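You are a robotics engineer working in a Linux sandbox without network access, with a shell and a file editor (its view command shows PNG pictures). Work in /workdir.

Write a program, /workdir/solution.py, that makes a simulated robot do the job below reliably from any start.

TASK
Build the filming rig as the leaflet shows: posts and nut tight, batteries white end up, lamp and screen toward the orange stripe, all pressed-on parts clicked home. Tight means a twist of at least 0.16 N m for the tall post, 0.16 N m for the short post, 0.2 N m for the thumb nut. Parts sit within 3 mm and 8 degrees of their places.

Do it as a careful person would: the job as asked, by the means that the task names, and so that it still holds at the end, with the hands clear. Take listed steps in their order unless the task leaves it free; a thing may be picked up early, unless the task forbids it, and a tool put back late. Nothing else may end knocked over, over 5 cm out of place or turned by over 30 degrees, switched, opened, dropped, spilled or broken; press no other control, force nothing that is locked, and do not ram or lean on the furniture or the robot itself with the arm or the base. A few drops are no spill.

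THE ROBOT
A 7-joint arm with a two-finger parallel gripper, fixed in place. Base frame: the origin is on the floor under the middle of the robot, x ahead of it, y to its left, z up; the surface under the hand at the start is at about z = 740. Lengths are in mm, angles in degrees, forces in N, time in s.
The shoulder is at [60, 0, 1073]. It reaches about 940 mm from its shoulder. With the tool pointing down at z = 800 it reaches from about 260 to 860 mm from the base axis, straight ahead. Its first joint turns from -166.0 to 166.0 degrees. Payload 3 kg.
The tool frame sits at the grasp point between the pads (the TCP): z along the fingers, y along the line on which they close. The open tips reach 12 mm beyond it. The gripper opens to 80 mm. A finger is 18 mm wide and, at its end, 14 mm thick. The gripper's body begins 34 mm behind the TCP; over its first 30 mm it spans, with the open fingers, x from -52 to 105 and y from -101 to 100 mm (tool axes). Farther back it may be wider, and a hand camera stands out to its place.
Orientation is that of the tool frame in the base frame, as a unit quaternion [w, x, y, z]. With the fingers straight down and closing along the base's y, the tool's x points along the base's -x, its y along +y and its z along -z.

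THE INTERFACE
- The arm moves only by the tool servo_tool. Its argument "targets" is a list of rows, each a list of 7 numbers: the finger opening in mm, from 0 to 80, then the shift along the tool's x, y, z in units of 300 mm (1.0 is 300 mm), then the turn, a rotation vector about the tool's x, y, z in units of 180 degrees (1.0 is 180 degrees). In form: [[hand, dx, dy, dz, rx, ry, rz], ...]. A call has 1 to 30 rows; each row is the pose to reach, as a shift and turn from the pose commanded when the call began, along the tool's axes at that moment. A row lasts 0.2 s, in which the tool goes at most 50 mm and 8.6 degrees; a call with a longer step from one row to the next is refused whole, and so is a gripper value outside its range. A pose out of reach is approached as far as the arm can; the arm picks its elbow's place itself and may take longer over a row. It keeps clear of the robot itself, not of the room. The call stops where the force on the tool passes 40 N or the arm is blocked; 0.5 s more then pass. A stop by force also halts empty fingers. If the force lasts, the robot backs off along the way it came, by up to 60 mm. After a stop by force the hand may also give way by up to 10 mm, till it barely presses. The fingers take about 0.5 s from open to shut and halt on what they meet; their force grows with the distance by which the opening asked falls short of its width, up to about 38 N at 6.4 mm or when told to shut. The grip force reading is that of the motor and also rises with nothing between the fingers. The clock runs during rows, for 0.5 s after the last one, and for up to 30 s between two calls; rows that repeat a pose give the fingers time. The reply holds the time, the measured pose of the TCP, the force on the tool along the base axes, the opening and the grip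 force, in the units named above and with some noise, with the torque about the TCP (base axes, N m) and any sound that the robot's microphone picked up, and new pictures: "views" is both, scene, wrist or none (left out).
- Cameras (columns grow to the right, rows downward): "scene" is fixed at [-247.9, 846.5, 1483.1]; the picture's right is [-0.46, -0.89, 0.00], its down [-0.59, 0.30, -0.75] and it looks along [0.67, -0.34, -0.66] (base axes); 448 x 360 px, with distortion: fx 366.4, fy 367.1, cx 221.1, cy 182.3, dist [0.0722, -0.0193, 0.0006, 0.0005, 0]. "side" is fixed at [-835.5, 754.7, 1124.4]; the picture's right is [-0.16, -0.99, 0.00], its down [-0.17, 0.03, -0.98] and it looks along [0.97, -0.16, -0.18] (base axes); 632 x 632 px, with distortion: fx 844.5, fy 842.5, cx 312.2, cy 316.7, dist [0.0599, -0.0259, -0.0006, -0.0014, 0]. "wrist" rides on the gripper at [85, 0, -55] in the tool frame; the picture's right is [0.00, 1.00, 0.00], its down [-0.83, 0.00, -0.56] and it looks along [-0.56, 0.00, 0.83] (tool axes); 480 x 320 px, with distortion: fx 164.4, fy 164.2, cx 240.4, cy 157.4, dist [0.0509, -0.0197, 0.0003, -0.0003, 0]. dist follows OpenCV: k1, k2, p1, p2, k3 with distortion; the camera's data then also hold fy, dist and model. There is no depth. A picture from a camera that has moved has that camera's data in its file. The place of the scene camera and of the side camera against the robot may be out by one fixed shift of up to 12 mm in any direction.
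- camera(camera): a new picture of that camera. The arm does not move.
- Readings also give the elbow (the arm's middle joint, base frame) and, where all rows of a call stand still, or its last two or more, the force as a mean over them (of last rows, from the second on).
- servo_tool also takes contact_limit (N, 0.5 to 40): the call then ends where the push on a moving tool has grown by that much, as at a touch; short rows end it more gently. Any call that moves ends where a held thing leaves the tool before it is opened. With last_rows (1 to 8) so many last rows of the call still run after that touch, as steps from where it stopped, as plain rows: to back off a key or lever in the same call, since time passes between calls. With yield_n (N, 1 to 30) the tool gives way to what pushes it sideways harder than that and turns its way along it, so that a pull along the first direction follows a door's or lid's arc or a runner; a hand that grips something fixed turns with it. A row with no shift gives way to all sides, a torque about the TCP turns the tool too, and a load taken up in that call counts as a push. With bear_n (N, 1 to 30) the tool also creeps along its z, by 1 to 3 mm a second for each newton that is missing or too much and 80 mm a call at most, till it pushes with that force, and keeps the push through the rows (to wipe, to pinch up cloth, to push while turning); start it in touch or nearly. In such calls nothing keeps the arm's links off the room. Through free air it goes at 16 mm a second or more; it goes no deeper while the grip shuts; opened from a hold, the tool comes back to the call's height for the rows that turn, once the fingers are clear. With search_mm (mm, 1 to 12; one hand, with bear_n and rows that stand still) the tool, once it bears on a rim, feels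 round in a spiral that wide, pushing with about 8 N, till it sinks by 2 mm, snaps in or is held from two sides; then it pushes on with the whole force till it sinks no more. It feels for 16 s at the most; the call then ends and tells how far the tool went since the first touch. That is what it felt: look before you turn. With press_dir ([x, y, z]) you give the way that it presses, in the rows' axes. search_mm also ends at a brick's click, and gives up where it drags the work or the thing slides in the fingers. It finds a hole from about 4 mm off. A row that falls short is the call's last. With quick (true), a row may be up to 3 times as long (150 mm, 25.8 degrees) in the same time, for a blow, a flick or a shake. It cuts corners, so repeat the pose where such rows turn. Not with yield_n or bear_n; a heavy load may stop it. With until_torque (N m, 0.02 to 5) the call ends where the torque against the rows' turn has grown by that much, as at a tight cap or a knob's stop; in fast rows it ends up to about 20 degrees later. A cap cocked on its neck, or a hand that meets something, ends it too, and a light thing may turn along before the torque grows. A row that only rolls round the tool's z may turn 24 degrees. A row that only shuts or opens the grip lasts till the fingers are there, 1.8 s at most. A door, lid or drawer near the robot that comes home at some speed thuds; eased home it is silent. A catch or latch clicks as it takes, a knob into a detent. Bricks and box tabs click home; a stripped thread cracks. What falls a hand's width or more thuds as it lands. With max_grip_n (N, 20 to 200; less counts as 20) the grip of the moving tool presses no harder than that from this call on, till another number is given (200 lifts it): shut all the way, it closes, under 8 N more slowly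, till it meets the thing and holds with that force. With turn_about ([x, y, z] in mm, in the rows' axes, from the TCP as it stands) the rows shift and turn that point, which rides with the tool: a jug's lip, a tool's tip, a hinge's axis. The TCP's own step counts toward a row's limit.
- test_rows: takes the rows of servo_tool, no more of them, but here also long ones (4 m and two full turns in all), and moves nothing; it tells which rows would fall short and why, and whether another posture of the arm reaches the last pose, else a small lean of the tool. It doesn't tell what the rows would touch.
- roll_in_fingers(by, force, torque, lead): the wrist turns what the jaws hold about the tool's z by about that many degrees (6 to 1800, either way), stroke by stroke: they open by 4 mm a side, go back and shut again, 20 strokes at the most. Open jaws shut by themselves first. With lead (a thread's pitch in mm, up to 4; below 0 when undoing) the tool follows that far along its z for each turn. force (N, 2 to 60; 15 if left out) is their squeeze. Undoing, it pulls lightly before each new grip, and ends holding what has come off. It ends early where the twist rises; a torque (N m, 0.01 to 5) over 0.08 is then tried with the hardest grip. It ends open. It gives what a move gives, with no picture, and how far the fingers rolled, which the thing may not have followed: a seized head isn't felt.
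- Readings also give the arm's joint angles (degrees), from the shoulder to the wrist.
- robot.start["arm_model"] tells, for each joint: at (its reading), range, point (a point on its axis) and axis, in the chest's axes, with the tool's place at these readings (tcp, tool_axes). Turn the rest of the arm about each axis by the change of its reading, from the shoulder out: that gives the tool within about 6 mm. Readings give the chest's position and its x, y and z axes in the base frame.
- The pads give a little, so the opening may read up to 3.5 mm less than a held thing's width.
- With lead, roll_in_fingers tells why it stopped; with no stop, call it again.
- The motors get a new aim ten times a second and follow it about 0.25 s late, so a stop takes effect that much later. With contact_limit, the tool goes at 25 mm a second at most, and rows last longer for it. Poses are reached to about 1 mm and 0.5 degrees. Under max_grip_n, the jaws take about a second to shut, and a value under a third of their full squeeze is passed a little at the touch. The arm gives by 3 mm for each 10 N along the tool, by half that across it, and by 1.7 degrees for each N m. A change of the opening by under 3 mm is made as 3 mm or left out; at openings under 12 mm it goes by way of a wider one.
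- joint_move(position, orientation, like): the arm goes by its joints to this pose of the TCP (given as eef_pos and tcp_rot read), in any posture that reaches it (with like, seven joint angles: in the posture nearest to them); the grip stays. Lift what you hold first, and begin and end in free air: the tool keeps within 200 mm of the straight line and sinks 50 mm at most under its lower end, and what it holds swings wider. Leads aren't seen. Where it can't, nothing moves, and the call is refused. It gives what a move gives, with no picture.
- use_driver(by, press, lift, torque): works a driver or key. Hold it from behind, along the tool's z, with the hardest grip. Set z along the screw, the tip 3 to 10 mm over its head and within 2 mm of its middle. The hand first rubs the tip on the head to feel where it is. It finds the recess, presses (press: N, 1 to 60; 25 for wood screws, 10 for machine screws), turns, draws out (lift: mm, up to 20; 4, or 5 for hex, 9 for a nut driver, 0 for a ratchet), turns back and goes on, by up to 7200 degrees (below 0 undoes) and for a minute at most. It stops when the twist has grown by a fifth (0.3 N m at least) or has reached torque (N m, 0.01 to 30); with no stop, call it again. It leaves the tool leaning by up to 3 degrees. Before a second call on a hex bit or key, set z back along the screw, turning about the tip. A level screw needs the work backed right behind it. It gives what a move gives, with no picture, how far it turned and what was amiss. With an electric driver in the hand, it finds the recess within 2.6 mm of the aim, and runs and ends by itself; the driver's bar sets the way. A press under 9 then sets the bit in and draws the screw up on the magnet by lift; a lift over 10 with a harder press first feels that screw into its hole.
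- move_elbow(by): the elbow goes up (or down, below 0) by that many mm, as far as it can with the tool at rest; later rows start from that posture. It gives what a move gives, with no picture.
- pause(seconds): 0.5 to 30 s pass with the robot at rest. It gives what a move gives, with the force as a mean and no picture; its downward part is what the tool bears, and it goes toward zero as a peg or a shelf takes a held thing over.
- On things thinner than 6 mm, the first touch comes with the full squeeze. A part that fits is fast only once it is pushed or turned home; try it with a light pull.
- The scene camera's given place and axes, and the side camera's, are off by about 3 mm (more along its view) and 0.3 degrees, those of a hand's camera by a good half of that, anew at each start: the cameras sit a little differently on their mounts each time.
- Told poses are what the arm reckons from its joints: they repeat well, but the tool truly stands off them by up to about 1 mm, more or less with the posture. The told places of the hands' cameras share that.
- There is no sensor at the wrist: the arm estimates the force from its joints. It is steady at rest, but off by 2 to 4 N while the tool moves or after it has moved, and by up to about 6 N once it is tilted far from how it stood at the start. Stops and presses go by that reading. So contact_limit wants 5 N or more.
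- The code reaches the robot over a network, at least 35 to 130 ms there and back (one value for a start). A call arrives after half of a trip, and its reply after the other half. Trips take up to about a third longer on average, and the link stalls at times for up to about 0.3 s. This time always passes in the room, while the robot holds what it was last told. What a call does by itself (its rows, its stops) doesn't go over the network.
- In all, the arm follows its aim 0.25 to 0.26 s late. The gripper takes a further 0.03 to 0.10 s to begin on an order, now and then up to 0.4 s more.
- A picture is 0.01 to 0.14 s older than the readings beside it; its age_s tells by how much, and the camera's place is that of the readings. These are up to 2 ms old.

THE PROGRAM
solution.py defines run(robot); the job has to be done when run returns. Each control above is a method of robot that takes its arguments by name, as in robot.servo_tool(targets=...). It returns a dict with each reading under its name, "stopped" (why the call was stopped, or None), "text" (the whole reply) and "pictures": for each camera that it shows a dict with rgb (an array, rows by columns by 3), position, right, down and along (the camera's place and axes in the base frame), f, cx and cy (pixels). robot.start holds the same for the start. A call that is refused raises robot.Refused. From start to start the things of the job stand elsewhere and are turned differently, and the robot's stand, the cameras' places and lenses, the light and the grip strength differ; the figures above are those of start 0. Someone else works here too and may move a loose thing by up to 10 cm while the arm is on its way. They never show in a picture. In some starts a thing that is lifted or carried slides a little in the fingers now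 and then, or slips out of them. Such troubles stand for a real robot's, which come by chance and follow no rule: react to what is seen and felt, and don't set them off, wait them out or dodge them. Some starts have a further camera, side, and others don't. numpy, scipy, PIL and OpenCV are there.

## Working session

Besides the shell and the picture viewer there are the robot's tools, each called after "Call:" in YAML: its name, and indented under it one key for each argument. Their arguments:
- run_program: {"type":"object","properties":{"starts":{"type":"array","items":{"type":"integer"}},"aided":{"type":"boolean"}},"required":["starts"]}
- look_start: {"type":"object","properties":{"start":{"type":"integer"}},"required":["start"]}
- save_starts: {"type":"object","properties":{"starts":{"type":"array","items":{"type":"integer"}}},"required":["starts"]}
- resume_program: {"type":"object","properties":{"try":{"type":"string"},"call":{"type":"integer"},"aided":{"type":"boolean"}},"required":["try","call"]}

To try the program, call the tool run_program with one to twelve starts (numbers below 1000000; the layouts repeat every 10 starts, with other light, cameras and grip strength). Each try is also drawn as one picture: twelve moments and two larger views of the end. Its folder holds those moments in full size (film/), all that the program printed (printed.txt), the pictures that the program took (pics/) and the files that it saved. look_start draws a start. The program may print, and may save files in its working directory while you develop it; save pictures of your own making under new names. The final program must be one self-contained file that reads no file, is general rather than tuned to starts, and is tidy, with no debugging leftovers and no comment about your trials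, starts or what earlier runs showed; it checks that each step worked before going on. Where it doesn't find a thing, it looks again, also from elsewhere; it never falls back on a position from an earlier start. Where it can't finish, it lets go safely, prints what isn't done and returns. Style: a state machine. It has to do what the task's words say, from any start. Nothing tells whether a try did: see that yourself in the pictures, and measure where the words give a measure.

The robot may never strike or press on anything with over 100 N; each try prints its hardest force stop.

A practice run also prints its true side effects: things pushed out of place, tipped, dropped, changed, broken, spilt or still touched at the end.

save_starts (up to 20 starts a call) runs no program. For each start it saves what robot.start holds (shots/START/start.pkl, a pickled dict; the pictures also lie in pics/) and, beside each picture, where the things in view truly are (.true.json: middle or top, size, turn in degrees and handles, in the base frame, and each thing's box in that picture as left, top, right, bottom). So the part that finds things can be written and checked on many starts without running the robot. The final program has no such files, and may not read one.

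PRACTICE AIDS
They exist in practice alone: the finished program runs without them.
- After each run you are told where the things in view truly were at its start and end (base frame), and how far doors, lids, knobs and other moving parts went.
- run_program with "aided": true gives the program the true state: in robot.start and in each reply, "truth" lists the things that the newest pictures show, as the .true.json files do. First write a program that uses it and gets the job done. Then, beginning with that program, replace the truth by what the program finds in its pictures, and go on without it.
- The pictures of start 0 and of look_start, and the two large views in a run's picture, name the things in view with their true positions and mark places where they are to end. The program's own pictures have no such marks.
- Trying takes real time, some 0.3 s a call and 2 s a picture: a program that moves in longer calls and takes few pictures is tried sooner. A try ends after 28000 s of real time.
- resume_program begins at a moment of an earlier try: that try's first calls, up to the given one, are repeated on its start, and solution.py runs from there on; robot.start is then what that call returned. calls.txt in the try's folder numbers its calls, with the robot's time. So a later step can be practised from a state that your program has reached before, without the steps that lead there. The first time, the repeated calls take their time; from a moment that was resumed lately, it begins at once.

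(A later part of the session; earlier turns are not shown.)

```bash
cd /workdir; ls; wc -l src/*.py; ls dev; cat dev/mk.py
```

```text
dev
pics
runs
shots
solution.py
src
start0
   245 src/a_geometry.py
   140 src/b_parts.py
   333 src/c_vision.py
    78 src/d_search.py
   170 src/e_arm.py
   214 src/f_bench.py
   258 src/g_finder.py
   302 src/h_planner.py
   368 src/i_builder.py
  2108 total
__pycache__
cal.pkl
cal.py
col.py
col2.py
data.py
det.py
det2.py
det3.py
ed.py
exp.py
f1.py
f1g.py
f2.py
fit0.py
fitg.py
geo.py
gym.py
hand.py
held.py
hooks.py
hv.py
lay.py
leaf.py
lib.py
lib2.py
lies.py
mk.py
mo.py
mont.py
near.py
ov.py
plan.py
rect.py
refit.py
seek.py
st.py
sum.py
top.py
turn.py
# python3 dev/mk.py dev [resume.pkl|-] [until]   |   python3 dev/mk.py final
import sys,glob,os
src=''.join(open(f).read() for f in sorted(glob.glob('/workdir/src/[a-z]_*.py')))
if sys.argv[1]=='final':
    out='\n'.join(l for l in src.split('\n') if not l.rstrip().endswith('#dev'))
else:
    resume=sys.argv[2] if len(sys.argv)>2 and sys.argv[2]!='-' else None
    out=src+'\n\n'+open('/workdir/dev/hooks.py').read()+'\ndef run(robot): dev_run(robot,%r,%r,%r)\n'%(resume and os.path.abspath(resume),sys.argv[3] if len(sys.argv)>3 else None,sys.argv[4] if len(sys.argv)>4 else None)
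open('/workdir/solution.py','w').write(out); compile(out,'solution.py','exec')
```

```bash
cd /workdir; cat src/i_builder.py
```

```text
# ---------------------------------------------------------------- the job

MOST_MOVES = 12  # toward any one part
MOST_TROUBLES = 5  # with any one part
SEATING, TIGHTENING, TIGHT = 0.22, 0.36, 0.25  # the twists that find a thread's seat, tighten it and prove it (N m)


class State(Enum):
    SURVEY = auto()
    PLAN = auto()
    APPROACH = auto()
    GRIP = auto()
    SLIDE = auto()
    CARRY = auto()
    SET_DOWN = auto()
    ALIGN = auto()
    INSERT = auto()
    PRESS = auto()
    RELEASE = auto()
    SCREW = auto()
    CHECK = auto()
    RECOVER = auto()
    PUT_BACK = auto()
    GIVE_UP_HOLD = auto()
    FINISH = auto()
    DONE = auto()


class Builder:
    """The state machine. Each state is the method of its name, which gives the next state or raises Trouble."""

    def __init__(self, robot):
        self.arm = Arm(robot)
        self.bench = Bench(self.arm.shoulder)
        self.pilot = Pilot(self.arm, self.bench)
        self.finder = Finder(self.arm, self.bench, self.pilot)
        self.planner = Planner(self.arm, self.bench)
        self.done = []
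        self.given_up = set()  # missing things that are looked for again only when they are needed
        self.moves, self.troubles = Counter(), Counter()
        self.move = None
        self.origin = None  # where the held part came from, and what carried it there

    @property
    def part(self):
        """The part whose turn it is."""
        return next((name for name in STEPS if name not in self.done), "block")

    def run(self, state=State.SURVEY):
        while state is not State.DONE:
            try:
                entering(self, state)  #dev
                state = getattr(self, state.name.lower())()
            except (Trouble, self.arm.robot.Refused) as trouble:
                print(f"{self.part}, {state.name.lower()}: {trouble}")
                self.troubles[self.part] += 1
                self.planner.failed += [self.move] if self.move else []
                state = State.DONE if state is State.FINISH else State.RECOVER

    def survey(self):
        self.finder.survey()
        return State.PLAN

    def plan(self):
        bench, planner = self.bench, self.planner
        self.move = None
        needed = {"plate", "leaflet", self.part}
        if set(bench.missing) - self.given_up or needed - set(bench.places):
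            self.finder.hunt()
            self.given_up = set(bench.missing)
        if needed - set(bench.places):
            raise Trouble("not found: " + ", ".join(bench.missing))
        if self.part in STEPS:
            self.move = planner.toward_mounting(self.part)
        elif distance(bench.places["block"], planner.home("block")) > 25:
            self.move = planner.best(planner.pushes())
        else:
            return State.FINISH
        self.moves[self.part] += 1
        if not self.move or self.moves[self.part] > MOST_MOVES:
            raise Trouble("no way to go on was found")
        log("MOVE", self.move.kind.name, self.move.name, self.move.grip.point, "lean %.0f" % np.linalg.norm(attitude(self.move.grasp)[1]), {k: round(float(v)) for k, v in self.move.costs.items() if v > 2})  #dev
        return State.APPROACH

    def approach(self):
        """Comes to the thing and makes sure that it, and all else in sight, still stands where it did."""
        move, bench, finder = self.move, self.bench, self.finder
        before, root = bench.places[move.name], bench.root(move.name)
        self.pilot.travel(backed(before @ move.grasp, HOVER), move.grip.opening)
        view = finder.look()
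        astray = set(finder.vanished(view))
        if not finder.refit(root, [view]) or distance(before, bench.places[move.name]) > 8:
            astray.add(root)
        elif move.name in IN_SLOTS:
            finder.refit(move.name, [view], 3)
        for name in astray:
            finder.locate(name)
        return State.PLAN if astray else State.GRIP

    def grip(self):
        arm, move = self.arm, self.move
        tool = self.bench.places[move.name] @ move.grasp
        arm.settle(backed(tool, HOVER - 6))
        if arm.creep(tool, 4) > 3:
            raise Trouble(f"the fingers met something on their way to the {move.name}")
        if move.kind is not Kind.PUSH:
            arm.shut(move.grip.force)
            log("gripped", arm.width, (inverse(tool) @ arm.tool)[:3, 3].round(1), arm.force.round())  #dev
            if not move.grip.fits(arm.width):
                raise Trouble(f"the fingers did not get the {move.name}")
        return State.SLIDE if move.kind in (Kind.DRAG, Kind.PUSH) else State.CARRY

    def slide(self):
        """Draws or pushes a thing over the table, and looks where it came to stand."""
        arm, bench, move = self.arm, self.bench, self.move
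        place, start = bench.places[move.name], arm.tool
        lift = 2.0 if move.name in STEPS else 0.0
        stopped = arm.follow([raised(arm.aim, lift), *line(raised(arm.aim, lift), raised(move.goal @ move.grasp, lift), 6, 2)])
        log("slid", stopped, arm.force.round(), arm.width)  #dev
        shift = (arm.tool[:3, 3] - start[:3, 3]) * (1, 1, 0)
        arm.follow([raised(arm.aim if move.kind is Kind.PUSH else arm.tool, -lift)])
        if move.kind is Kind.DRAG:
            reached = dragged(place, move.grasp[:3, 3], shift, self.planner.handles(move.name)[1])[-1]
        else:
            reached = shifted(move.goal, place[:3, 3] + shift - move.goal[:3, 3])
        bench.move(move.name, reached @ inverse(place))
        self.let_go()
        self.finder.locate(move.name)
        self.planner.drawn[move.name] = self.planner.drawn[move.name] @ inverse(place) @ bench.places.get(move.name, reached)
        return State.PLAN

    def carry(self):
        arm, bench, move = self.arm, self.bench, self.move
        place = bench.places[move.name]
        slip = (inverse(place @ move.grasp) @ arm.tool)[:3, 3] * (1, 0, 1)
        self.origin = place, bench.bases.get(move.name)
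        self.pilot.load = move.name, shifted(inverse(move.grasp), -slip)
        bench.forget(move.name)
        self.rise(30)
        self.check_hold()
        self.pilot.travel(self.tool_for(self.hover if move.kind is Kind.MOUNT else raised(move.goal, 14)))
        self.check_hold()
        return State.ALIGN if move.kind is Kind.MOUNT else State.SET_DOWN

    @property
    def hover(self):
        """The place over its seat at which a part is looked at."""
        step = STEPS[self.move.name]
        return self.move.goal @ pose((0, -step.shy, step.entry + 14))

    def tool_for(self, place):
        return place @ inverse(self.pilot.load[1])

    def check_hold(self):
        if not self.move.grip.fits(self.arm.width):
            log("LOST", self.move.name, self.arm.width, self.arm.tool[:3, 3].round(), self.arm.reading.get("heard"))  #dev
            raise Trouble(f"the {self.move.name} left the fingers")

    def rise(self, height):
        self.arm.fly([self.arm.within_reach(tool) for tool in line(self.arm.aim, raised(self.arm.aim, height), 5)])

    def let_go(self):
        self.arm.hold(1, self.move.grip.opening)
        self.pilot.load = None
        self.arm.fly([self.arm.within_reach(tool) for tool in line(self.arm.aim, backed(self.arm.aim, HOVER), 10)])

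    def lower(self, place, pecks=()):
        """Lowers the held part to a place, feeling for the way in if need be; tells whether it got there."""
        arm, goal = self.arm, self.tool_for(place)

        def sinks():
            arm.creep(raised(arm.aim, min(goal[2, 3] - arm.aim[2, 3], 0)), 2.5)
            log("lowered", (inverse(place) @ arm.tool @ self.pilot.load[1])[:3, 3].round(1), arm.force.round())  #dev
            self.check_hold()
            return arm.tool[2, 3] - goal[2, 3] < 5.5

        if sinks():
            return True
        for peck in pecks:
            arm.follow([raised(arm.tool, 2.5)])
            arm.follow([self.tool_for(place @ pose((*peck, arm.aim[2, 3] - goal[2, 3])))] * 2)
            if sinks():
                return True
        for width in () if pecks else (3, 5):
            arm.search(width)
            if sinks():
                return True
        return False

    def set_down(self):
        name, goal = self.move.name, self.move.goal
        self.finder.follow_slide(self.finder.look())
        self.arm.settle(self.tool_for(raised(goal, 7)))
        self.arm.creep(self.tool_for(raised(goal, -0.5 if self.move.kind is Kind.PARK else -3)), 1.5)
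        self.check_hold()
        self.arm.follow([raised(self.arm.tool, 0.5)])
        self.bench.put(name, goal)
        self.let_go()
        if self.move.kind is Kind.TURN:
            self.finder.examine(name, goal)
        return State.PLAN

    def align(self):
        """Over its seat, finds how the part lies in the fingers and where its base stands."""
        bench, move = self.bench, self.move
        base, view = STEPS[move.name].base, self.finder.look()
        self.finder.follow_slide(view)
        before = bench.places[base]
        if not self.finder.refit("plate", [view], 2):
            raise Trouble("the rig is not where it was")
        if base not in ROUND and base != "plate":
            self.finder.refit(base, [view], 0.7)
        move.goal = bench.places[base] @ inverse(before) @ move.goal
        return State.INSERT

    def insert(self):
        arm, move, step = self.arm, self.move, STEPS[self.move.name]
        for shy in sorted({step.shy, 0}, reverse=True):
            arm.settle(self.tool_for(move.goal @ pose((0, -shy, step.entry + 3))))
        if not self.lower(raised(move.goal, step.rest - 1), step.pecks):
            raise Trouble(f"the {move.name} did not go in")
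        if move.name == "phone":
            error = (inverse(move.goal) @ arm.tool @ self.pilot.load[1])[0, 3]
            arm.follow([shifted(arm.aim, -error * move.goal[:3, 0])] * 2)
        return State.PRESS if step.joint == "snap" else State.RELEASE

    def press(self):
        """Presses the part home; where it does not click, presses again a little to each side."""
        arm, snaps, seated = self.arm, self.arm.snaps, self.tool_for(self.move.goal)
        sunk = raised(arm.aim, seated[2, 3] - arm.aim[2, 3])
        for spot in (sunk, seated, *(shifted(seated, 1.6 * direction(side)) for side in range(0, 360, 60))):
            arm.follow(line(arm.aim, raised(spot, arm.aim[2, 3] - spot[2, 3]), 1))
            for depth in np.arange(3, 18, 2.0):
                arm.follow(line(arm.aim, raised(spot, -depth), 2))
                if arm.snaps > snaps or arm.force[2] > 26:
                    break
            log("pressed", depth, (inverse(self.move.goal) @ arm.tool @ self.pilot.load[1])[:3, 3].round(1), arm.force.round(), arm.reading.get("heard"))  #dev
            arm.follow([raised(arm.aim, arm.tool[2, 3] - arm.aim[2, 3])])
            if arm.snaps > snaps:
                return State.RELEASE
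            arm.follow([raised(arm.aim, 1.5)])
        raise Trouble(f"the {self.move.name} did not click")

    def release(self):
        name, step = self.move.name, STEPS[self.move.name]
        self.bench.put(name, self.bench.seat(name), step.base)
        if step.joint == "screw":
            self.arm.hold(1, self.move.grip.opening)
            self.pilot.load = None
            return State.SCREW
        self.let_go()
        return State.CHECK

    def screw(self):
        """Winds the part down stroke by stroke, until it stands up to a firm twist."""
        arm, name, step = self.arm, self.move.name, STEPS[self.move.name]
        grip, (heading, arc) = step.grips[0], self.planner.screwing_arc(name)
        point, turned, tight = apply(self.bench.seat(name), grip.point), 0, False
        if arm.tool[2, 2] > -0.998 or not 0 <= (heading - attitude(arm.tool)[0]) % 360 <= arc:
            self.let_go()
            self.pilot.travel(tool_at(point + HOVER * Z, heading), grip.opening)
            arm.settle(tool_at(point + HOVER * Z, heading))
            if arm.creep(tool_at(point + step.rest * Z, heading)) > 3:
                raise Trouble(f"the fingers met something on their way to the {name}")

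        def stroke(degrees, force, torque):
            height = max(step.rest - turned * LEAD / 360, 0.5)
            arm.fly(arm.sweep(arm.aim, tool_at(point + height * Z, heading)), grip.opening)
            rose = arm.wind(min(degrees, arc), force, torque)
            log("wound", round(turned), torque, arm.reading["fingers rolled"], rose) if rose or force > 30 else 0  #dev
            return rose

        while not tight:
            if turned > 360 * (step.rest + 4) / LEAD:
                raise Trouble(f"the {name} does not get tight")
            seated = stroke(arc, 30, SEATING)
            turned += arm.reading["fingers rolled"] + 20 * seated
            if seated or turned > 360 * (step.rest + 1) / LEAD:
                stroke(50, 60, TIGHTENING)
                stroke(50, 60, TIGHTENING)
                tight = stroke(30, 60, TIGHT)
        self.let_go()
        return State.CHECK

    def check(self):
        """Looks whether the part sits in its seat."""
        bench, name = self.bench, self.move.name
        views = self.finder.views_of(name)
        self.finder.refit("plate", views, 2)
        seat = bench.seat(name)
        fit = fit_things([(SHAPES[name], seat)], views, seat, (1.5, 1.5, 3, 0, 0, 0 if name in ROUND else 4), bench.others([name]))
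        log("CHECK", name, told(fit, seat, seat), off(name, fit.motion @ seat))  #dev
        error = inverse(seat) @ fit.motion @ seat
        if fit.evidence < FAINT:
            bench.mislay(name, seat[:3, 3])
            raise Trouble(f"the {name} is not in its seat")
        if STEPS[name].joint == "slot" and (error[2, 3] > 4 or name == "phone" and abs(error[0, 3]) > 2):
            bench.put(name, fit.motion @ seat, STEPS[name].base)
            raise Trouble(f"the {name} sits off its place")
        if name not in ROUND:
            bench.put(name, seat @ upright(*error[:2, 3], 0, yaw_of(error)), STEPS[name].base)
        self.done.append(name)
        return State.PLAN

    def recover(self):
        """After a trouble: tries a held part again or puts it back; else frees the hand and looks anew."""
        arm, bench, move, troubles = self.arm, self.bench, self.move, self.troubles[self.part]
        arm.aim = arm.tool
        if self.pilot.load and move.grip.fits(arm.width):
            if troubles > MOST_TROUBLES + 1:
                return State.FINISH
            if troubles % 2 == 0 or move.kind is not Kind.MOUNT:
                return State.PUT_BACK
            self.rise(20)
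            self.pilot.travel(self.tool_for(self.hover))
            return State.ALIGN
        if self.pilot.load:
            return State.GIVE_UP_HOLD
        if troubles > MOST_TROUBLES:
            return State.FINISH
        if "plate" not in bench.places and not self.done:
            return State.SURVEY
        if move:
            self.let_go()
            for name in {"plate", bench.root(move.name)} & set(bench.places):
                self.finder.examine(name, bench.places[name]) if name in STEPS else self.finder.locate(name)
        return State.PLAN

    def put_back(self):
        """Returns the held part to where it came from, so that it can be taken anew."""
        name, (place, base) = self.move.name, self.origin
        entry = 18 if base == "block" else STEPS[name].entry if base else 0
        self.rise(20)
        self.pilot.travel(self.tool_for(raised(place, entry + 14)))
        self.finder.follow_slide(self.finder.look())
        self.arm.settle(self.tool_for(raised(place, entry + 5)))
        if not self.lower(raised(place, -0.5)):
            raise Trouble(f"the {name} did not go back")
        self.bench.put(name, place, base)
        self.let_go()
        return State.FINISH if self.troubles[self.part] > MOST_TROUBLES else State.PLAN

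    def give_up_hold(self):
        """Frees the hand of a part that has slipped; one that is still caught somehow is first set down."""
        arm, name = self.arm, self.move.name
        if arm.width > 2:
            tool = self.tool_for(self.origin[0])
            if np.hypot(*(arm.tool - tool)[:2, 3]) > 5:
                self.pilot.travel(raised(tool, 70))
            arm.creep(tool)
        here = apply(arm.tool @ self.pilot.load[1], SHAPES[name].middle)
        back = self.origin[0][:3, 3] - here
        self.bench.mislay(name, here + unit(back) * min(np.linalg.norm(back) / 2, 60))
        self.let_go()
        self.rise(max(self.bench.table + 140 - arm.aim[2, 3], 1))
        return State.FINISH if self.troubles[self.part] > MOST_TROUBLES else State.PLAN

    def finish(self):
        self.pilot.travel(self.finder.stations(520, 340, (0, 10, -10))[0], 80)
        left = [name for name in STEPS if name not in self.done]
        print("Not done: " + ", ".join(left) if left else "The rig is built.")
        return State.DONE


def run(robot):
    Builder(robot).run()
```

```bash
cd /workdir; cat src/h_planner.py src/f_bench.py
```

```text
# ---------------------------------------------------------------- planning

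HOVER = 34  # how far back from a grasp the hand takes its last look
BLOCKED = 25  # the cost of having to move a loose part out of the way first
LEANS = (0, 8, -8, 15, -15, 22, -22, 30, -30)
FAR_LEANS = (*LEANS, 38, -38, 46, -46, 54, -54)
WORK_SPOTS = [(*LAMP_STUD, 60), (*MIC_STUD, 40), (0, 30, 85)]  # where the hand must stand upright over the plate


class Kind(Enum):
    MOUNT = "mount"
    PARK = "set aside"
    TURN = "turn upright"
    DRAG = "draw nearer"
    PUSH = "push back"


@dataclass
class Move:
    kind: Kind
    name: str
    grip: Grip
    grasp: np.ndarray  # the tool in the thing's frame
    goal: np.ndarray
    costs: Counter  # by cause; a thing in the way is named

    @property
    def cost(self):
        return self.costs.total()

    def resembles(self, other):
        return (self.kind, self.name) == (other.kind, other.name) and np.allclose(self.grasp, other.grasp, atol=0.3)


def dragged(place, handle, shift, radius):
    """The places of a thing that swings freely behind the handle it is drawn by; radius is that of its footing."""
    places, count = [], int(np.linalg.norm(shift) / 15) + 2
    for _ in range(count):
        arm, step = (apply(place, handle) - place[:3, 3]) * (1, 1, 0), shift / count
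        spin = np.degrees(np.cross(arm, step)[2] / (radius ** 2 + arm @ arm))
        place = upright(*(place[:3, 3] + step + arm - turn(Z, spin) @ arm), yaw_of(place) + spin)
        places.append(place)
    return places


def sample(items, count):
    """At most count of the items, chosen at random."""
    return [items[k] for k in np.random.default_rng().permutation(len(items))[:count]]


def turns_left(name, place):
    """How often a part that lies like this must be turned before it stands."""
    x, y, z = place[2, :3]
    direct = any(grip.across in (None, "x" if abs(y) > abs(x) else "y") for grip in TURNING_GRIPS[name])
    return 0 if z > 0.85 else 1 if z > -0.3 and direct else 2


@lru_cache(None)
def landings(name, heading=0):
    """The poses in which a part can be let go on a table at height 0, each with the rest that it then falls into.

    A round part is taken to have its line at that heading level.
    """
    shape, found = SHAPES[name], []
    for rest, spin in itertools.product(rests(name), (-heading, 180 - heading) if name in ROUND else (0,)):
        size = np.ptp(apply(rest, shape.corners), axis=0)
        steepest = 0.45 * np.degrees(np.arctan(size[:2].min() / size[2]))
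        tilts = [axis * tilt for axis in (X, Y) for tilt in (-16, -8, 8, 16) if abs(tilt) < steepest]
        found += [(shape.laid(turn(tilt, 1) @ rest[:3, :3] @ turn(Z, spin)), rest) for tilt in (0 * X, *tilts)]
    return found


class Planner:
    """Chooses how to take each thing and where to put it, within reach and clear of all else."""

    def __init__(self, arm, bench):
        self.arm, self.bench = arm, bench
        self.failed = []  # moves that ended in trouble
        self.drawn = {name: np.eye(4) for name in LOOSE}  # how far each thing has been slid, in its own frame

    def home(self, name):
        """Where a thing would stand if the robot had not slid it."""
        return self.bench.places[name] @ inverse(self.drawn[name])

    def is_loose(self, name):
        return name in STEPS and name not in self.bench.bases

    def crowding(self, gaps, margin):
        return Counter({name: max(margin + 5 - gap, 0) if gap >= margin else BLOCKED if self.is_loose(name) else np.inf
                        for name, gap in gaps.items()})

    def handling(self, name, place, grip, grasp, ignore=()):
        """The costs of having the hand at a thing: of coming to it, gripping it and rising."""
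        tool = place @ grasp
        spare = self.arm.spare_reach(tool)
        if spare < 6:
            return Counter(reach=np.inf)
        approach = [backed(tool, length) for length in (0, HOVER / 2, HOVER)]
        gaps = self.bench.hand_gaps(approach + [raised(tool, 20), raised(tool, 45)], grip.opening, [name, *ignore])
        gaps["itself"] = gap_between(hand_shape(round(grip.opening)), approach, SHAPES[name], place)
        costs = self.crowding(gaps, 1.2)
        if np.inf not in costs.values():
            costs |= self.crowding(self.bench.gaps(WRIST, [pose(self.arm.wrist(tool))]), 0)
            costs |= self.crowding(self.bench.hand_gaps([tool], grip.width, [name, *ignore]), 1.2)
        return costs + Counter(reach=(30 - spare) / 5, lean=np.linalg.norm(attitude(tool)[1]) / 6,
                               roll=abs(self.arm.roll(tool)) / 120)

    def transfers(self, kind, name, goals, leans):
        """The ways to pick up a part and bring it to one of the goals."""
        place, step = self.bench.places[name], STEPS[name]
        above = step.rest if kind is Kind.MOUNT and step.joint != "snap" else 0
        for (rank, grip), lean in itertools.product(enumerate(step.grips), leans):
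            grasps = grip.grasps([lean])
            picks = [(self.handling(name, place, grip, grasp), grasp) for grasp in grasps]
            picks = sorted((pick for pick in picks if pick[0].total() < np.inf), key=lambda p: p[0].total())
            for (costs, grasp), goal in itertools.product(picks[:1] if name in ROUND else picks, goals):
                for spun in [goal @ other @ inverse(grasp) for other in grasps] if name in ROUND else [goal]:
                    yield Move(kind, name, grip, grasp, spun,
                               costs + self.handling(name, raised(spun, above), grip, grasp) + Counter(grip=2 * rank))

    def mounts(self, name):
        seat = self.bench.seat(name)
        return self.transfers(Kind.MOUNT, name, [seat, seat @ upright(yaw=180)] if name == "cover" else [seat], LEANS)

    def free_spots(self, name, size, avoid=(), margin=0):
        """Points with bare table for size round them, and for margin more toward the points to avoid; nearest first."""
        bench, here = self.bench, self.bench.places[name][:3, 3]
        spots = np.array([(*(self.arm.shoulder + direction(self.arm.bearing(here) + side) * radius)[:2], bench.table)
                          for radius in range(480, 750, 20) for side in np.arange(-50, 50, 2.5)])
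        ring = np.array([direction(angle) * (size + 12) * share for angle in range(0, 360, 30) for share in (0, 0.5, 1)])
        taken = []
        for spot in sorted(spots, key=lambda spot: np.linalg.norm(spot - here)):
            if (all(np.hypot(*np.subtract(spot, point)[:2]) > margin + size for point in avoid)
                    and all(np.linalg.norm(spot - other) > 50 for other in taken) and bench.is_bare(spot + ring).all()
                    and self.room_at(spot, name) > size + NEAR):
                taken.append(spot)
                yield spot

    def room_at(self, spot, name):
        """How far other things than this one are from a spot on the table."""
        return min(shape.gap(apply(inverse(place), spot + np.outer((10, 60), Z))).min() for shape, place in self.bench.others([name]))

    def parkings(self, name, avoid=(), margin=0):
        """The ways to set a part down on bare table near at hand, at least margin from the points to avoid."""
        if not self.bench.stands(name):
            return self.turnings(name, avoid, margin)
        place, shape = self.bench.places[name], SHAPES[name]
        spots = self.free_spots(name, np.hypot(*np.maximum(-shape.low, shape.high)[:2]), avoid, margin)
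        goals = (upright(*spot, yaw_of(place) + self.arm.bearing(spot) - self.arm.bearing(place[:3, 3])) for spot in spots)
        return self.transfers(Kind.PARK, name, [*itertools.islice((g for g in goals if distance(g, place) > 50), 2)], FAR_LEANS)

    def fallen_holds(self, name):
        """The grips and grasps, from all sides, that keep the hand above the table at a fallen part."""
        place = self.bench.places[name]
        for grip in TURNING_GRIPS[name]:
            grasps = np.array(grip.grasps(np.arange(0, 360, 7.5)))
            slants, descents = np.abs((place @ grasps)[:, 2, 1]), -(place @ grasps)[:, 2, 2]
            for grasp, short in itertools.product(grasps[(slants < min(slants.min() + 0.02, 0.45)) & (descents > 0.25)], (0, 6, 12)):
                if lowest(hand_shape(round(grip.opening)), place @ backed(grasp, short)) > self.bench.table + 1.2:
                    lever = np.linalg.norm(grip.point - SHAPES[name].middle)
                    yield grip, backed(grasp, short), Counter(grip=short / 3 + lever / 15)

    def turnings(self, name, avoid=(), margin=0):
        """The ways to pick up a fallen part and set it down upright, or at least nearer to that."""
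        place, holds, options = self.bench.places[name], list(self.fallen_holds(name)), []
        for grip, grasp, costs in sample(holds, 500):
            for landing, rest in landings(name, round(angle_of(grasp[:3, 1])) if name in ROUND else 0):
                tool = landing @ grasp
                if abs(tool[2, 1]) < 0.05 and tool[2, 2] < -0.25 and lowest(hand_shape(round(grip.opening)), tool) > 3:
                    tilt = np.degrees(np.linalg.norm(landing[2, :3] - rest[2, :3]))
                    strain = 8 * (1 + tool[2, 2]) ** 2 + 8 * (1 + (place @ grasp)[2, 2]) ** 2
                    options.append((grip, grasp, landing, costs + Counter(turns=35 * turns_left(name, rest), tilt=tilt / 3, strain=strain)))
        picks = []
        for _, alike in itertools.groupby(sorted(options, key=lambda o: o[3].total()), lambda o: o[3]["turns"]):
            picks += [(grip, grasp, landing, costs + self.handling(name, place, grip, grasp))
                      for grip, grasp, landing, costs in sample(list(alike), 200)]
        spots = itertools.islice(self.free_spots(name, SHAPES[name].radius, avoid, margin), 25)
        spots = sorted(spots, key=lambda spot: max(self.arm.radius(spot) - 580, 0) / 3 - min(self.room_at(spot, name), 140))[:3]
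        for grip, grasp, landing, costs in sorted(picks, key=lambda o: o[3].total())[:6]:
            for spot, yaw in itertools.product(spots, range(0, 360, 30)) if costs.total() < np.inf else ():
                goal = upright(*spot, yaw) @ shifted(landing, -apply(landing, SHAPES[name].middle) * (1, 1, 0))
                yield Move(Kind.TURN, name, grip, grasp, goal, costs + self.handling(name, goal, grip, grasp))

    def fallen_mounts(self, name):
        """The ways to bring a fallen part that cannot stand on the table straight to its seat."""
        place, seat = self.bench.places[name], self.bench.seat(name)
        for (grip, grasp, costs), goal in itertools.product(self.fallen_holds(name), (seat, seat @ upright(yaw=180))):
            if (goal @ grasp)[2, 2] < -0.25 and (name == "filter" or goal is seat):
                yield Move(Kind.MOUNT, name, grip, grasp, goal,
                           costs + self.handling(name, place, grip, grasp) + self.handling(name, goal, grip, grasp))

    def spare_reach(self, name, place):
        """How well the work on a thing, or on what it carries, would lie within reach if it stood at place."""
        if name == "plate":
            return min(map(self.arm.spare_upright, apply(place, WORK_SPOTS)))
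        if name == "block":
            return min(self.spare_reach(item, place @ IN_BLOCK[item]) for item in self.bench.group(name)[1:])
        return self.arm.spare_upright(apply(place, STEPS[name].grips[0].point))

    def handles(self, name):
        """The grips to draw a thing by, each with the part that it takes; and the radius of the thing's footing."""
        if name == "plate":
            return [(post, STEPS[post].grips[0]) if self.bench.bases.get(post) == name else (name, grip)
                    for post, grip in STUD_GRIPS.items()], 130
        if name == "block":
            return [(item, STEPS[item].grips[0]) for item in self.bench.group(name)[1:] if item not in IN_SLOTS], 75
        return [(name, grip) for grip in NEAR_GRIPS.get(name, ())], 1e3

    def drags(self, name):
        """The ways to draw a thing over the table till it lies within reach."""
        bench, place, group = self.bench, self.bench.places[name], self.bench.group(name)
        handles, footing = self.handles(name)
        lack = 26 - self.spare_reach(name, place)
        for part, grip in handles:
            holds = [(self.handling(part, bench.places[part], grip, grasp), bench.places[part] @ grasp)
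                     for grasp in grip.grasps(FAR_LEANS if part == name else LEANS)]
            holds = sorted((hold for hold in holds if hold[0].total() < np.inf), key=lambda h: h[0].total())
            for (costs, tool), side in itertools.product(holds[:3], range(-60, 61, 10)):
                handle, heading = apply(inverse(place), tool[:3, 3]), direction(self.arm.bearing(tool[:3, 3]) + 180 + side)
                ways = [(dragged(place, handle, heading * length, footing), length) for length in range(15, 230, 10)]
                way, length = min(ways, key=lambda pair: self.shortfall(name, pair[0][-1]) + pair[1] / 30)
                if self.shortfall(name, way[-1]) < 0.7 * lack:
                    tools = line(tool, shifted(tool, heading * length), 20)
                    yield Move(Kind.DRAG, name, grip, inverse(place) @ tool, shifted(place, heading * length),
                               costs + self.crowding(bench.hand_gaps(tools, grip.opening, group), 2.5)
                               + self.crowding(bench.gaps(SHAPES[name], way[1:], group), 5)
                               + Counter(way=(length / 30) ** 2, lack=self.shortfall(name, way[-1]),
                                         spin=abs(wrap(yaw_of(way[-1]) - yaw_of(place))) / 1.5))

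    def shortfall(self, name, place):
        astray = distance(place, self.home(name)) - 44 if name == "plate" else 0
        return max(26 - self.spare_reach(name, place), 0) + max(astray, 0) / 2

    def pushes(self):
        place, home = self.bench.places["block"], self.home("block")
        way = line(place, home, 20)
        for grip in PUSH_GRIPS:
            for grasp in (tool_at(grip.point, heading, lean) for heading, lean in ((90, 0), (90, 15), (90, 30), (270, 0), (270, -20))):
                yield Move(Kind.PUSH, "block", grip, grasp, home,
                           self.handling("block", place, grip, grasp) + self.handling("block", home, grip, grasp)
                           + self.crowding(self.bench.hand_gaps([at @ grasp for at in way], grip.opening, ["block"]), 2.5))

    def best(self, moves, depth=2):
        """The cheapest of the moves, or the move that clears its way; None if there is none."""
        moves = sorted((move for move in moves if move.cost < np.inf),
                       key=lambda move: move.cost + 6 * sum(move.resembles(other) for other in self.failed))
        for move in moves[:4]:
            blockers = [name for name, cost in move.costs.items() if cost >= BLOCKED and name in self.bench.places]
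            if not blockers:
                return move
            place = self.bench.places[move.name]
            way = [place] if move.kind not in (Kind.DRAG, Kind.PUSH) else line(place, move.goal, 20)
            avoid = [at[:3, 3] for at in (place, move.goal, *way)]
            clearing = depth and self.best(self.parkings(blockers[0], avoid, SHAPES[move.name].radius + 50), depth - 1)
            if clearing:
                return clearing
        return None

    def toward_mounting(self, name):
        """The next move that brings the part nearer to its place on the rig."""
        for carrier in {"plate", self.bench.root(name)} - {name}:
            if self.spare_reach(carrier, self.bench.places[carrier]) < 13:
                move = self.best(self.drags(carrier))
                if move:
                    return move
        if not self.bench.stands(name):
            return self.best(self.fallen_mounts(name) if name in IN_SLOTS else self.turnings(name))
        move = self.best(self.mounts(name))
        if move and move.kind is Kind.MOUNT:
            for other in self.hemmed_in(move):
                return self.best(self.parkings(other, [move.goal[:3, 3]], 150)) or move
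        if not move and self.is_loose(name):
            move = self.best(self.parkings(name)) or self.best(self.drags(name))
        return move

    def can_take(self, name):
        return any(self.handling(name, self.bench.places[name], grip, grasp).total() < np.inf
                   for grip in STEPS[name].grips for grasp in grip.grasps(LEANS))

    def hemmed_in(self, move):
        """The loose parts that can be taken now, but no longer once the move is made."""
        future = Planner(self.arm, copy.copy(self.bench))
        future.bench.places = {**self.bench.places, move.name: move.goal}
        future.bench.bases = {**self.bench.bases, move.name: STEPS[move.name].base}
        return [name for name, place in future.bench.places.items() if future.is_loose(name)
                and distance(place, move.goal) < 220 and not future.can_take(name) and self.can_take(name)]

    def screwing_arc(self, name):
        """The heading at which to begin a stroke, and how far the hand can turn from there."""
        grip = STEPS[name].grips[0]
        point, rolls = apply(self.bench.seat(name), grip.point), np.arange(ROLL_RANGE[1], ROLL_RANGE[0], -3)
        headings = self.arm.bearing(point) + rolls
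        free = [min(self.bench.hand_gaps([tool_at(point, heading)], grip.opening, [name]).values()) > 2.5
                for heading in headings]
        runs = [[heading for heading, _ in run] for clear, run in itertools.groupby(zip(headings, free), lambda p: p[1]) if clear]
        run = max(runs, key=len, default=[0])
        if run[0] - run[-1] < 18:
            raise Trouble(f"there is no room to turn the {name}")
        spare = max(run[0] - run[-1] - 150, 0) / 2
        return run[0] - spare, run[0] - run[-1] - 2 * spare


# ---------------------------------------------------------------- what is known of the bench

NEAR = 25.0  # gaps wider than this do not matter


@lru_cache(None)
def hand_shape(opening):
    """The fingers, the gripper's body, the camera and the wrist, in the tool's frame."""
    half = opening / 2
    fingers = [box(width, sorted((side * half, side * (half + thickness))), height) for side in (1, -1)
               for width, thickness, height in ((18, 14, (-8, 12)), (20, 19, (-22, -8)), (21, 25, (-34, -22)))]
    body = box(42, 204, (-70, -34)), box(64, 204, (-110, -70)), box((-53, -20), 34, (-84, -44))
    camera = box((77, 109), 28, (-86, -48)), box((20, 56), 12, (-106, -79)), box((56, 78), 12, (-94, -70))
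    wrist = rod(90, (-265, -108)), box((0, 72), (-72, 0), (-148, -108))
    return Shape(*fingers, *body, *camera, *wrist, spacing=200)


WRIST = Shape(box(125, 125, (-65, 100)), spacing=200)  # the room that the joints above the hand take up


def lowest(shape, place):
    return (shape.corners @ place[2, :3]).min() + place[2, 3]


def gap_between(shape, places, other, other_place):
    """The narrowest gap between a shape at these places and another one, as far as it is under NEAR."""
    between = np.linalg.inv(places) @ other_place
    middles = between[:, :3, :3] @ other.middle + between[:, :3, 3]
    between = between[shape.gap(middles) < other.radius + NEAR]
    gap = NEAR
    for solid, points, poses in ((other, shape.tips, np.linalg.inv(between)), (shape, other.cloud, between)):
        x, y, z = inside = np.hstack(poses[:, :3, :3] @ points.T + poses[:, :3, 3:]) if len(poses) else np.zeros((3, 0))
        low, high = solid.low - gap, solid.high + gap
        near = (x > low[0]) & (x < high[0]) & (y > low[1]) & (y < high[1]) & (z > low[2]) & (z < high[2])
        gap = solid.gap(inside.T[near]).min(initial=gap)
    return gap


def depth_in(sides, points):
    """How far each point lies inside a convex outline, seen from above."""
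    return -(points[:, :2] @ sides[:, :2].T + sides[:, 2]).max(1)


class Bench:
    """The table, the room round it, and the places of the things."""
    CELL, SPAN = 6, 200

    def __init__(self, shoulder):
        self.shoulder = shoulder
        self.table = TABLE_HEIGHT
        self.places = {}
        self.bases = dict.fromkeys(IN_BLOCK, "block")  # what each thing sits in or on, if not the table
        self.missing = {name: {name: np.eye(4)} for name in LOOSE}  # each with the poses of all that it carries
        self.missing["block"].update(IN_BLOCK)
        self.last_seen = {}  # for the missing parts that may have fallen
        self.cells = (np.indices((2 * self.SPAN, 2 * self.SPAN, 1)).reshape(3, -1).T - (self.SPAN, self.SPAN, 0)) * self.CELL
        self.bare = np.zeros((2 * self.SPAN, 2 * self.SPAN), np.uint8)
        self.rim = self.walls = None

    def note(self, view):
        """Marks where the picture shows bare table. The room is taken to hold that and the way to the shoulder."""
        bare = view.table_share(self.cells + Z * self.table).reshape(self.bare.shape) > 0.7
        self.bare |= cv2.morphologyEx(bare.astype(np.uint8), cv2.MORPH_OPEN, np.ones((3, 3)))
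        count, labels, sizes, _ = cv2.connectedComponentsWithStats(self.bare)
        if count > 1:
            table = self.cells[labels.ravel() == 1 + sizes[1:, cv2.CC_STAT_AREA].argmax(), :2]
            corners = cv2.convexHull(np.float32(table))[:, 0]
            self.rim, self.walls = (ConvexHull(points).equations for points in (corners, [*corners, self.shoulder[:2]]))

    def is_bare(self, points):
        x, y = np.clip(np.rint(points[:, :2] / self.CELL).astype(int) + self.SPAN, 0, 2 * self.SPAN - 1).T
        return self.bare[x, y] > 0

    def is_open(self, points):
        """Which points lie over the part of the table that the job can be on: not behind the leaflet or far off."""
        inside = (depth_in(self.rim, points) > -10) & (np.abs(np.hypot(*(points - self.shoulder)[:, :2].T) - 620) < 380)
        if "leaflet" in self.places:
            x, y, _ = apply(inverse(self.places["leaflet"]), points).T
            inside &= (y < 0) | (np.abs(x) > SHAPES["leaflet"].high[0] + 12)
        return inside

    def surface(self, points):
        """The points, moved up or down onto the table or onto what stands there."""
        sky = points.mean(0) + 1e5 * Z
        rays = np.c_[points[:, :2], np.full(len(points), self.table)] - sky
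        shares = [shape.hits(apply(inverse(place), sky), rays @ place[:3, :3]).min(1) for shape, place in self.others(["leaflet"])]
        return sky + rays * np.min([np.ones(len(points)), *shares], axis=0)[:, None]

    def stands(self, name):
        """Whether a thing stands upright on the table or sits in its base."""
        place = self.places[name]
        return name in self.bases or (tilt_of(place) < 1 and place[2, 3] < self.table + 3)

    def group(self, name):
        """The thing and all that it carries."""
        return [name, *(member for rider, base in self.bases.items() if base == name for member in self.group(rider))]

    def root(self, name):
        return self.root(self.bases[name]) if name in self.bases else name

    def things(self, names):
        return [(SHAPES[name], self.places[name]) for name in names]

    def others(self, names):
        return self.things(name for name in self.places if name not in names)

    def put(self, name, place, base=None):
        self.forget(name)
        self.places[name] = place
        if base:
            self.bases[name] = base

    def forget(self, name):
        self.places.pop(name, None)
        self.bases.pop(name, None)

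    def lose(self, name):
        back = inverse(self.places[name])
        self.missing[name] = {member: back @ self.places.pop(member) for member in self.group(name)}

    def mislay(self, name, spot):
        self.forget(name)
        self.last_seen[name] = spot
        self.missing[name] = {name: np.eye(4)}

    def regain(self, name, place):
        self.last_seen.pop(name, None)
        self.places.update({member: place @ inside for member, inside in self.missing.pop(name).items()})

    def move(self, name, motion):
        for member in self.group(name):
            self.places[member] = motion @ self.places[member]

    def seat(self, name):
        return self.places[STEPS[name].base] @ pose(STEPS[name].seat)

    def holders(self, name):
        """The places in which other things can hold a part, each with that thing."""
        homes = {STEPS[name].base: pose(STEPS[name].seat), **({"block": IN_BLOCK[name]} if name in IN_BLOCK else {})}
        return [(base, self.places[base] @ home) for base, home in homes.items() if base in self.places]

    def gaps(self, shape, places, ignore=()):
        """The narrowest gap that a shape at these places leaves to each thing near it, and to the walls."""
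        gaps = {"wall": min(depth_in(self.walls, apply(place, shape.corners)).min() for place in places)}
        middles = np.array([apply(place, shape.middle) for place in places])
        for name, own_place in self.places.items():
            apart = np.linalg.norm(middles - apply(own_place, SHAPES[name].middle), axis=1).min()
            if name not in ignore and apart < shape.radius + SHAPES[name].radius + NEAR:
                gaps[name] = gap_between(shape, places, SHAPES[name], own_place)
        return gaps

    def hand_gaps(self, tools, opening, ignore=()):
        hand = hand_shape(round(opening))
        return {**self.gaps(hand, tools, ignore), "table": min(lowest(hand, tool) for tool in tools) - self.table}


# ---------------------------------------------------------------- moving about

CAMERA = np.array([85.0, 0, -55])  # the hand camera's place in the tool's frame
SIGHT = np.array([-0.5, 0, 0.866])  # a line of sight from it that passes clear of the fingers


class Pilot:
    """Takes the hand, and what it holds, from place to place over the things on the bench."""
    MARGIN = 16

    def __init__(self, arm, bench):
        self.arm, self.bench = arm, bench
        self.load = None  # the name of the held part and its pose in the tool's frame

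    def clearance(self, tools, opening):
        gaps = self.bench.hand_gaps(tools, opening)
        gaps["wall"] += self.MARGIN
        if self.load:
            name, held = self.load
            places = [tool @ held for tool in tools]
            gaps["load"] = min(self.bench.gaps(SHAPES[name], places).values())
            gaps["table"] = min(gaps["table"], *(lowest(SHAPES[name], place) - self.bench.table for place in places))
        gaps["wrist"] = min(self.bench.gaps(WRIST, [pose(self.arm.wrist(tool)) for tool in tools]).values()) + self.MARGIN
        return min(gaps.values())

    def route(self, goal, opening):
        """Straight up, across at the lowest clear height, and straight down; None if no height is clear."""
        arm, start = self.arm, self.arm.aim
        for height in np.arange(min(start[2, 3], goal[2, 3]), self.bench.table + 420, 15):
            first, last = (arm.within_reach(raised(tool, max(height - tool[2, 3], 0))) for tool in (start, goal))
            across = [arm.within_reach(tool) for tool in arm.sweep(first, last)]
            if all(self.clearance([tool], opening) >= self.MARGIN for tool in (first, *across)):
                return [*line(start, first, 30), first, *across, last, *line(last, goal, 20)]
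        return None

    def travel(self, goal, opening=None):
        route = self.route(goal, max(opening or 0, self.arm.width))
        if not route:
            raise Trouble("no clear way was found")
        self.arm.fly(route, opening)

    def viewpoints(self, target, size, count, ignore=()):
        """Poses that show a thing of this size from different sides."""
        bearing, blockers = self.arm.bearing(target), self.bench.others(ignore)
        options = itertools.product((0, 45, -45, 85, -85, 135, 180), (0, 18, 35), (1, 1.3, 1.7, 2.3))
        chosen = {}
        for roll, lean, scale in sorted(options, key=lambda o: abs(o[0]) / 150 + o[1] / 40 + o[2]):
            tool = tool_at(target, bearing + roll, lean) @ pose(-CAMERA - SIGHT * scale * max(125, 1.2 * size))
            eye = apply(tool, CAMERA)
            if (all(abs(roll - taken) > 40 for taken in chosen) and self.arm.spare_reach(tool) > 8
                    and not any(shape.hides(*np.split(apply(inverse(place), [eye, target]), 2))[0] for shape, place in blockers)
                    and self.clearance([tool], 80) >= self.MARGIN):
                chosen[roll] = tool
                if len(chosen) == count:
                    break
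        return sorted(chosen.values(), key=lambda tool: abs(self.arm.roll(tool) - self.arm.roll(self.arm.aim)))
```

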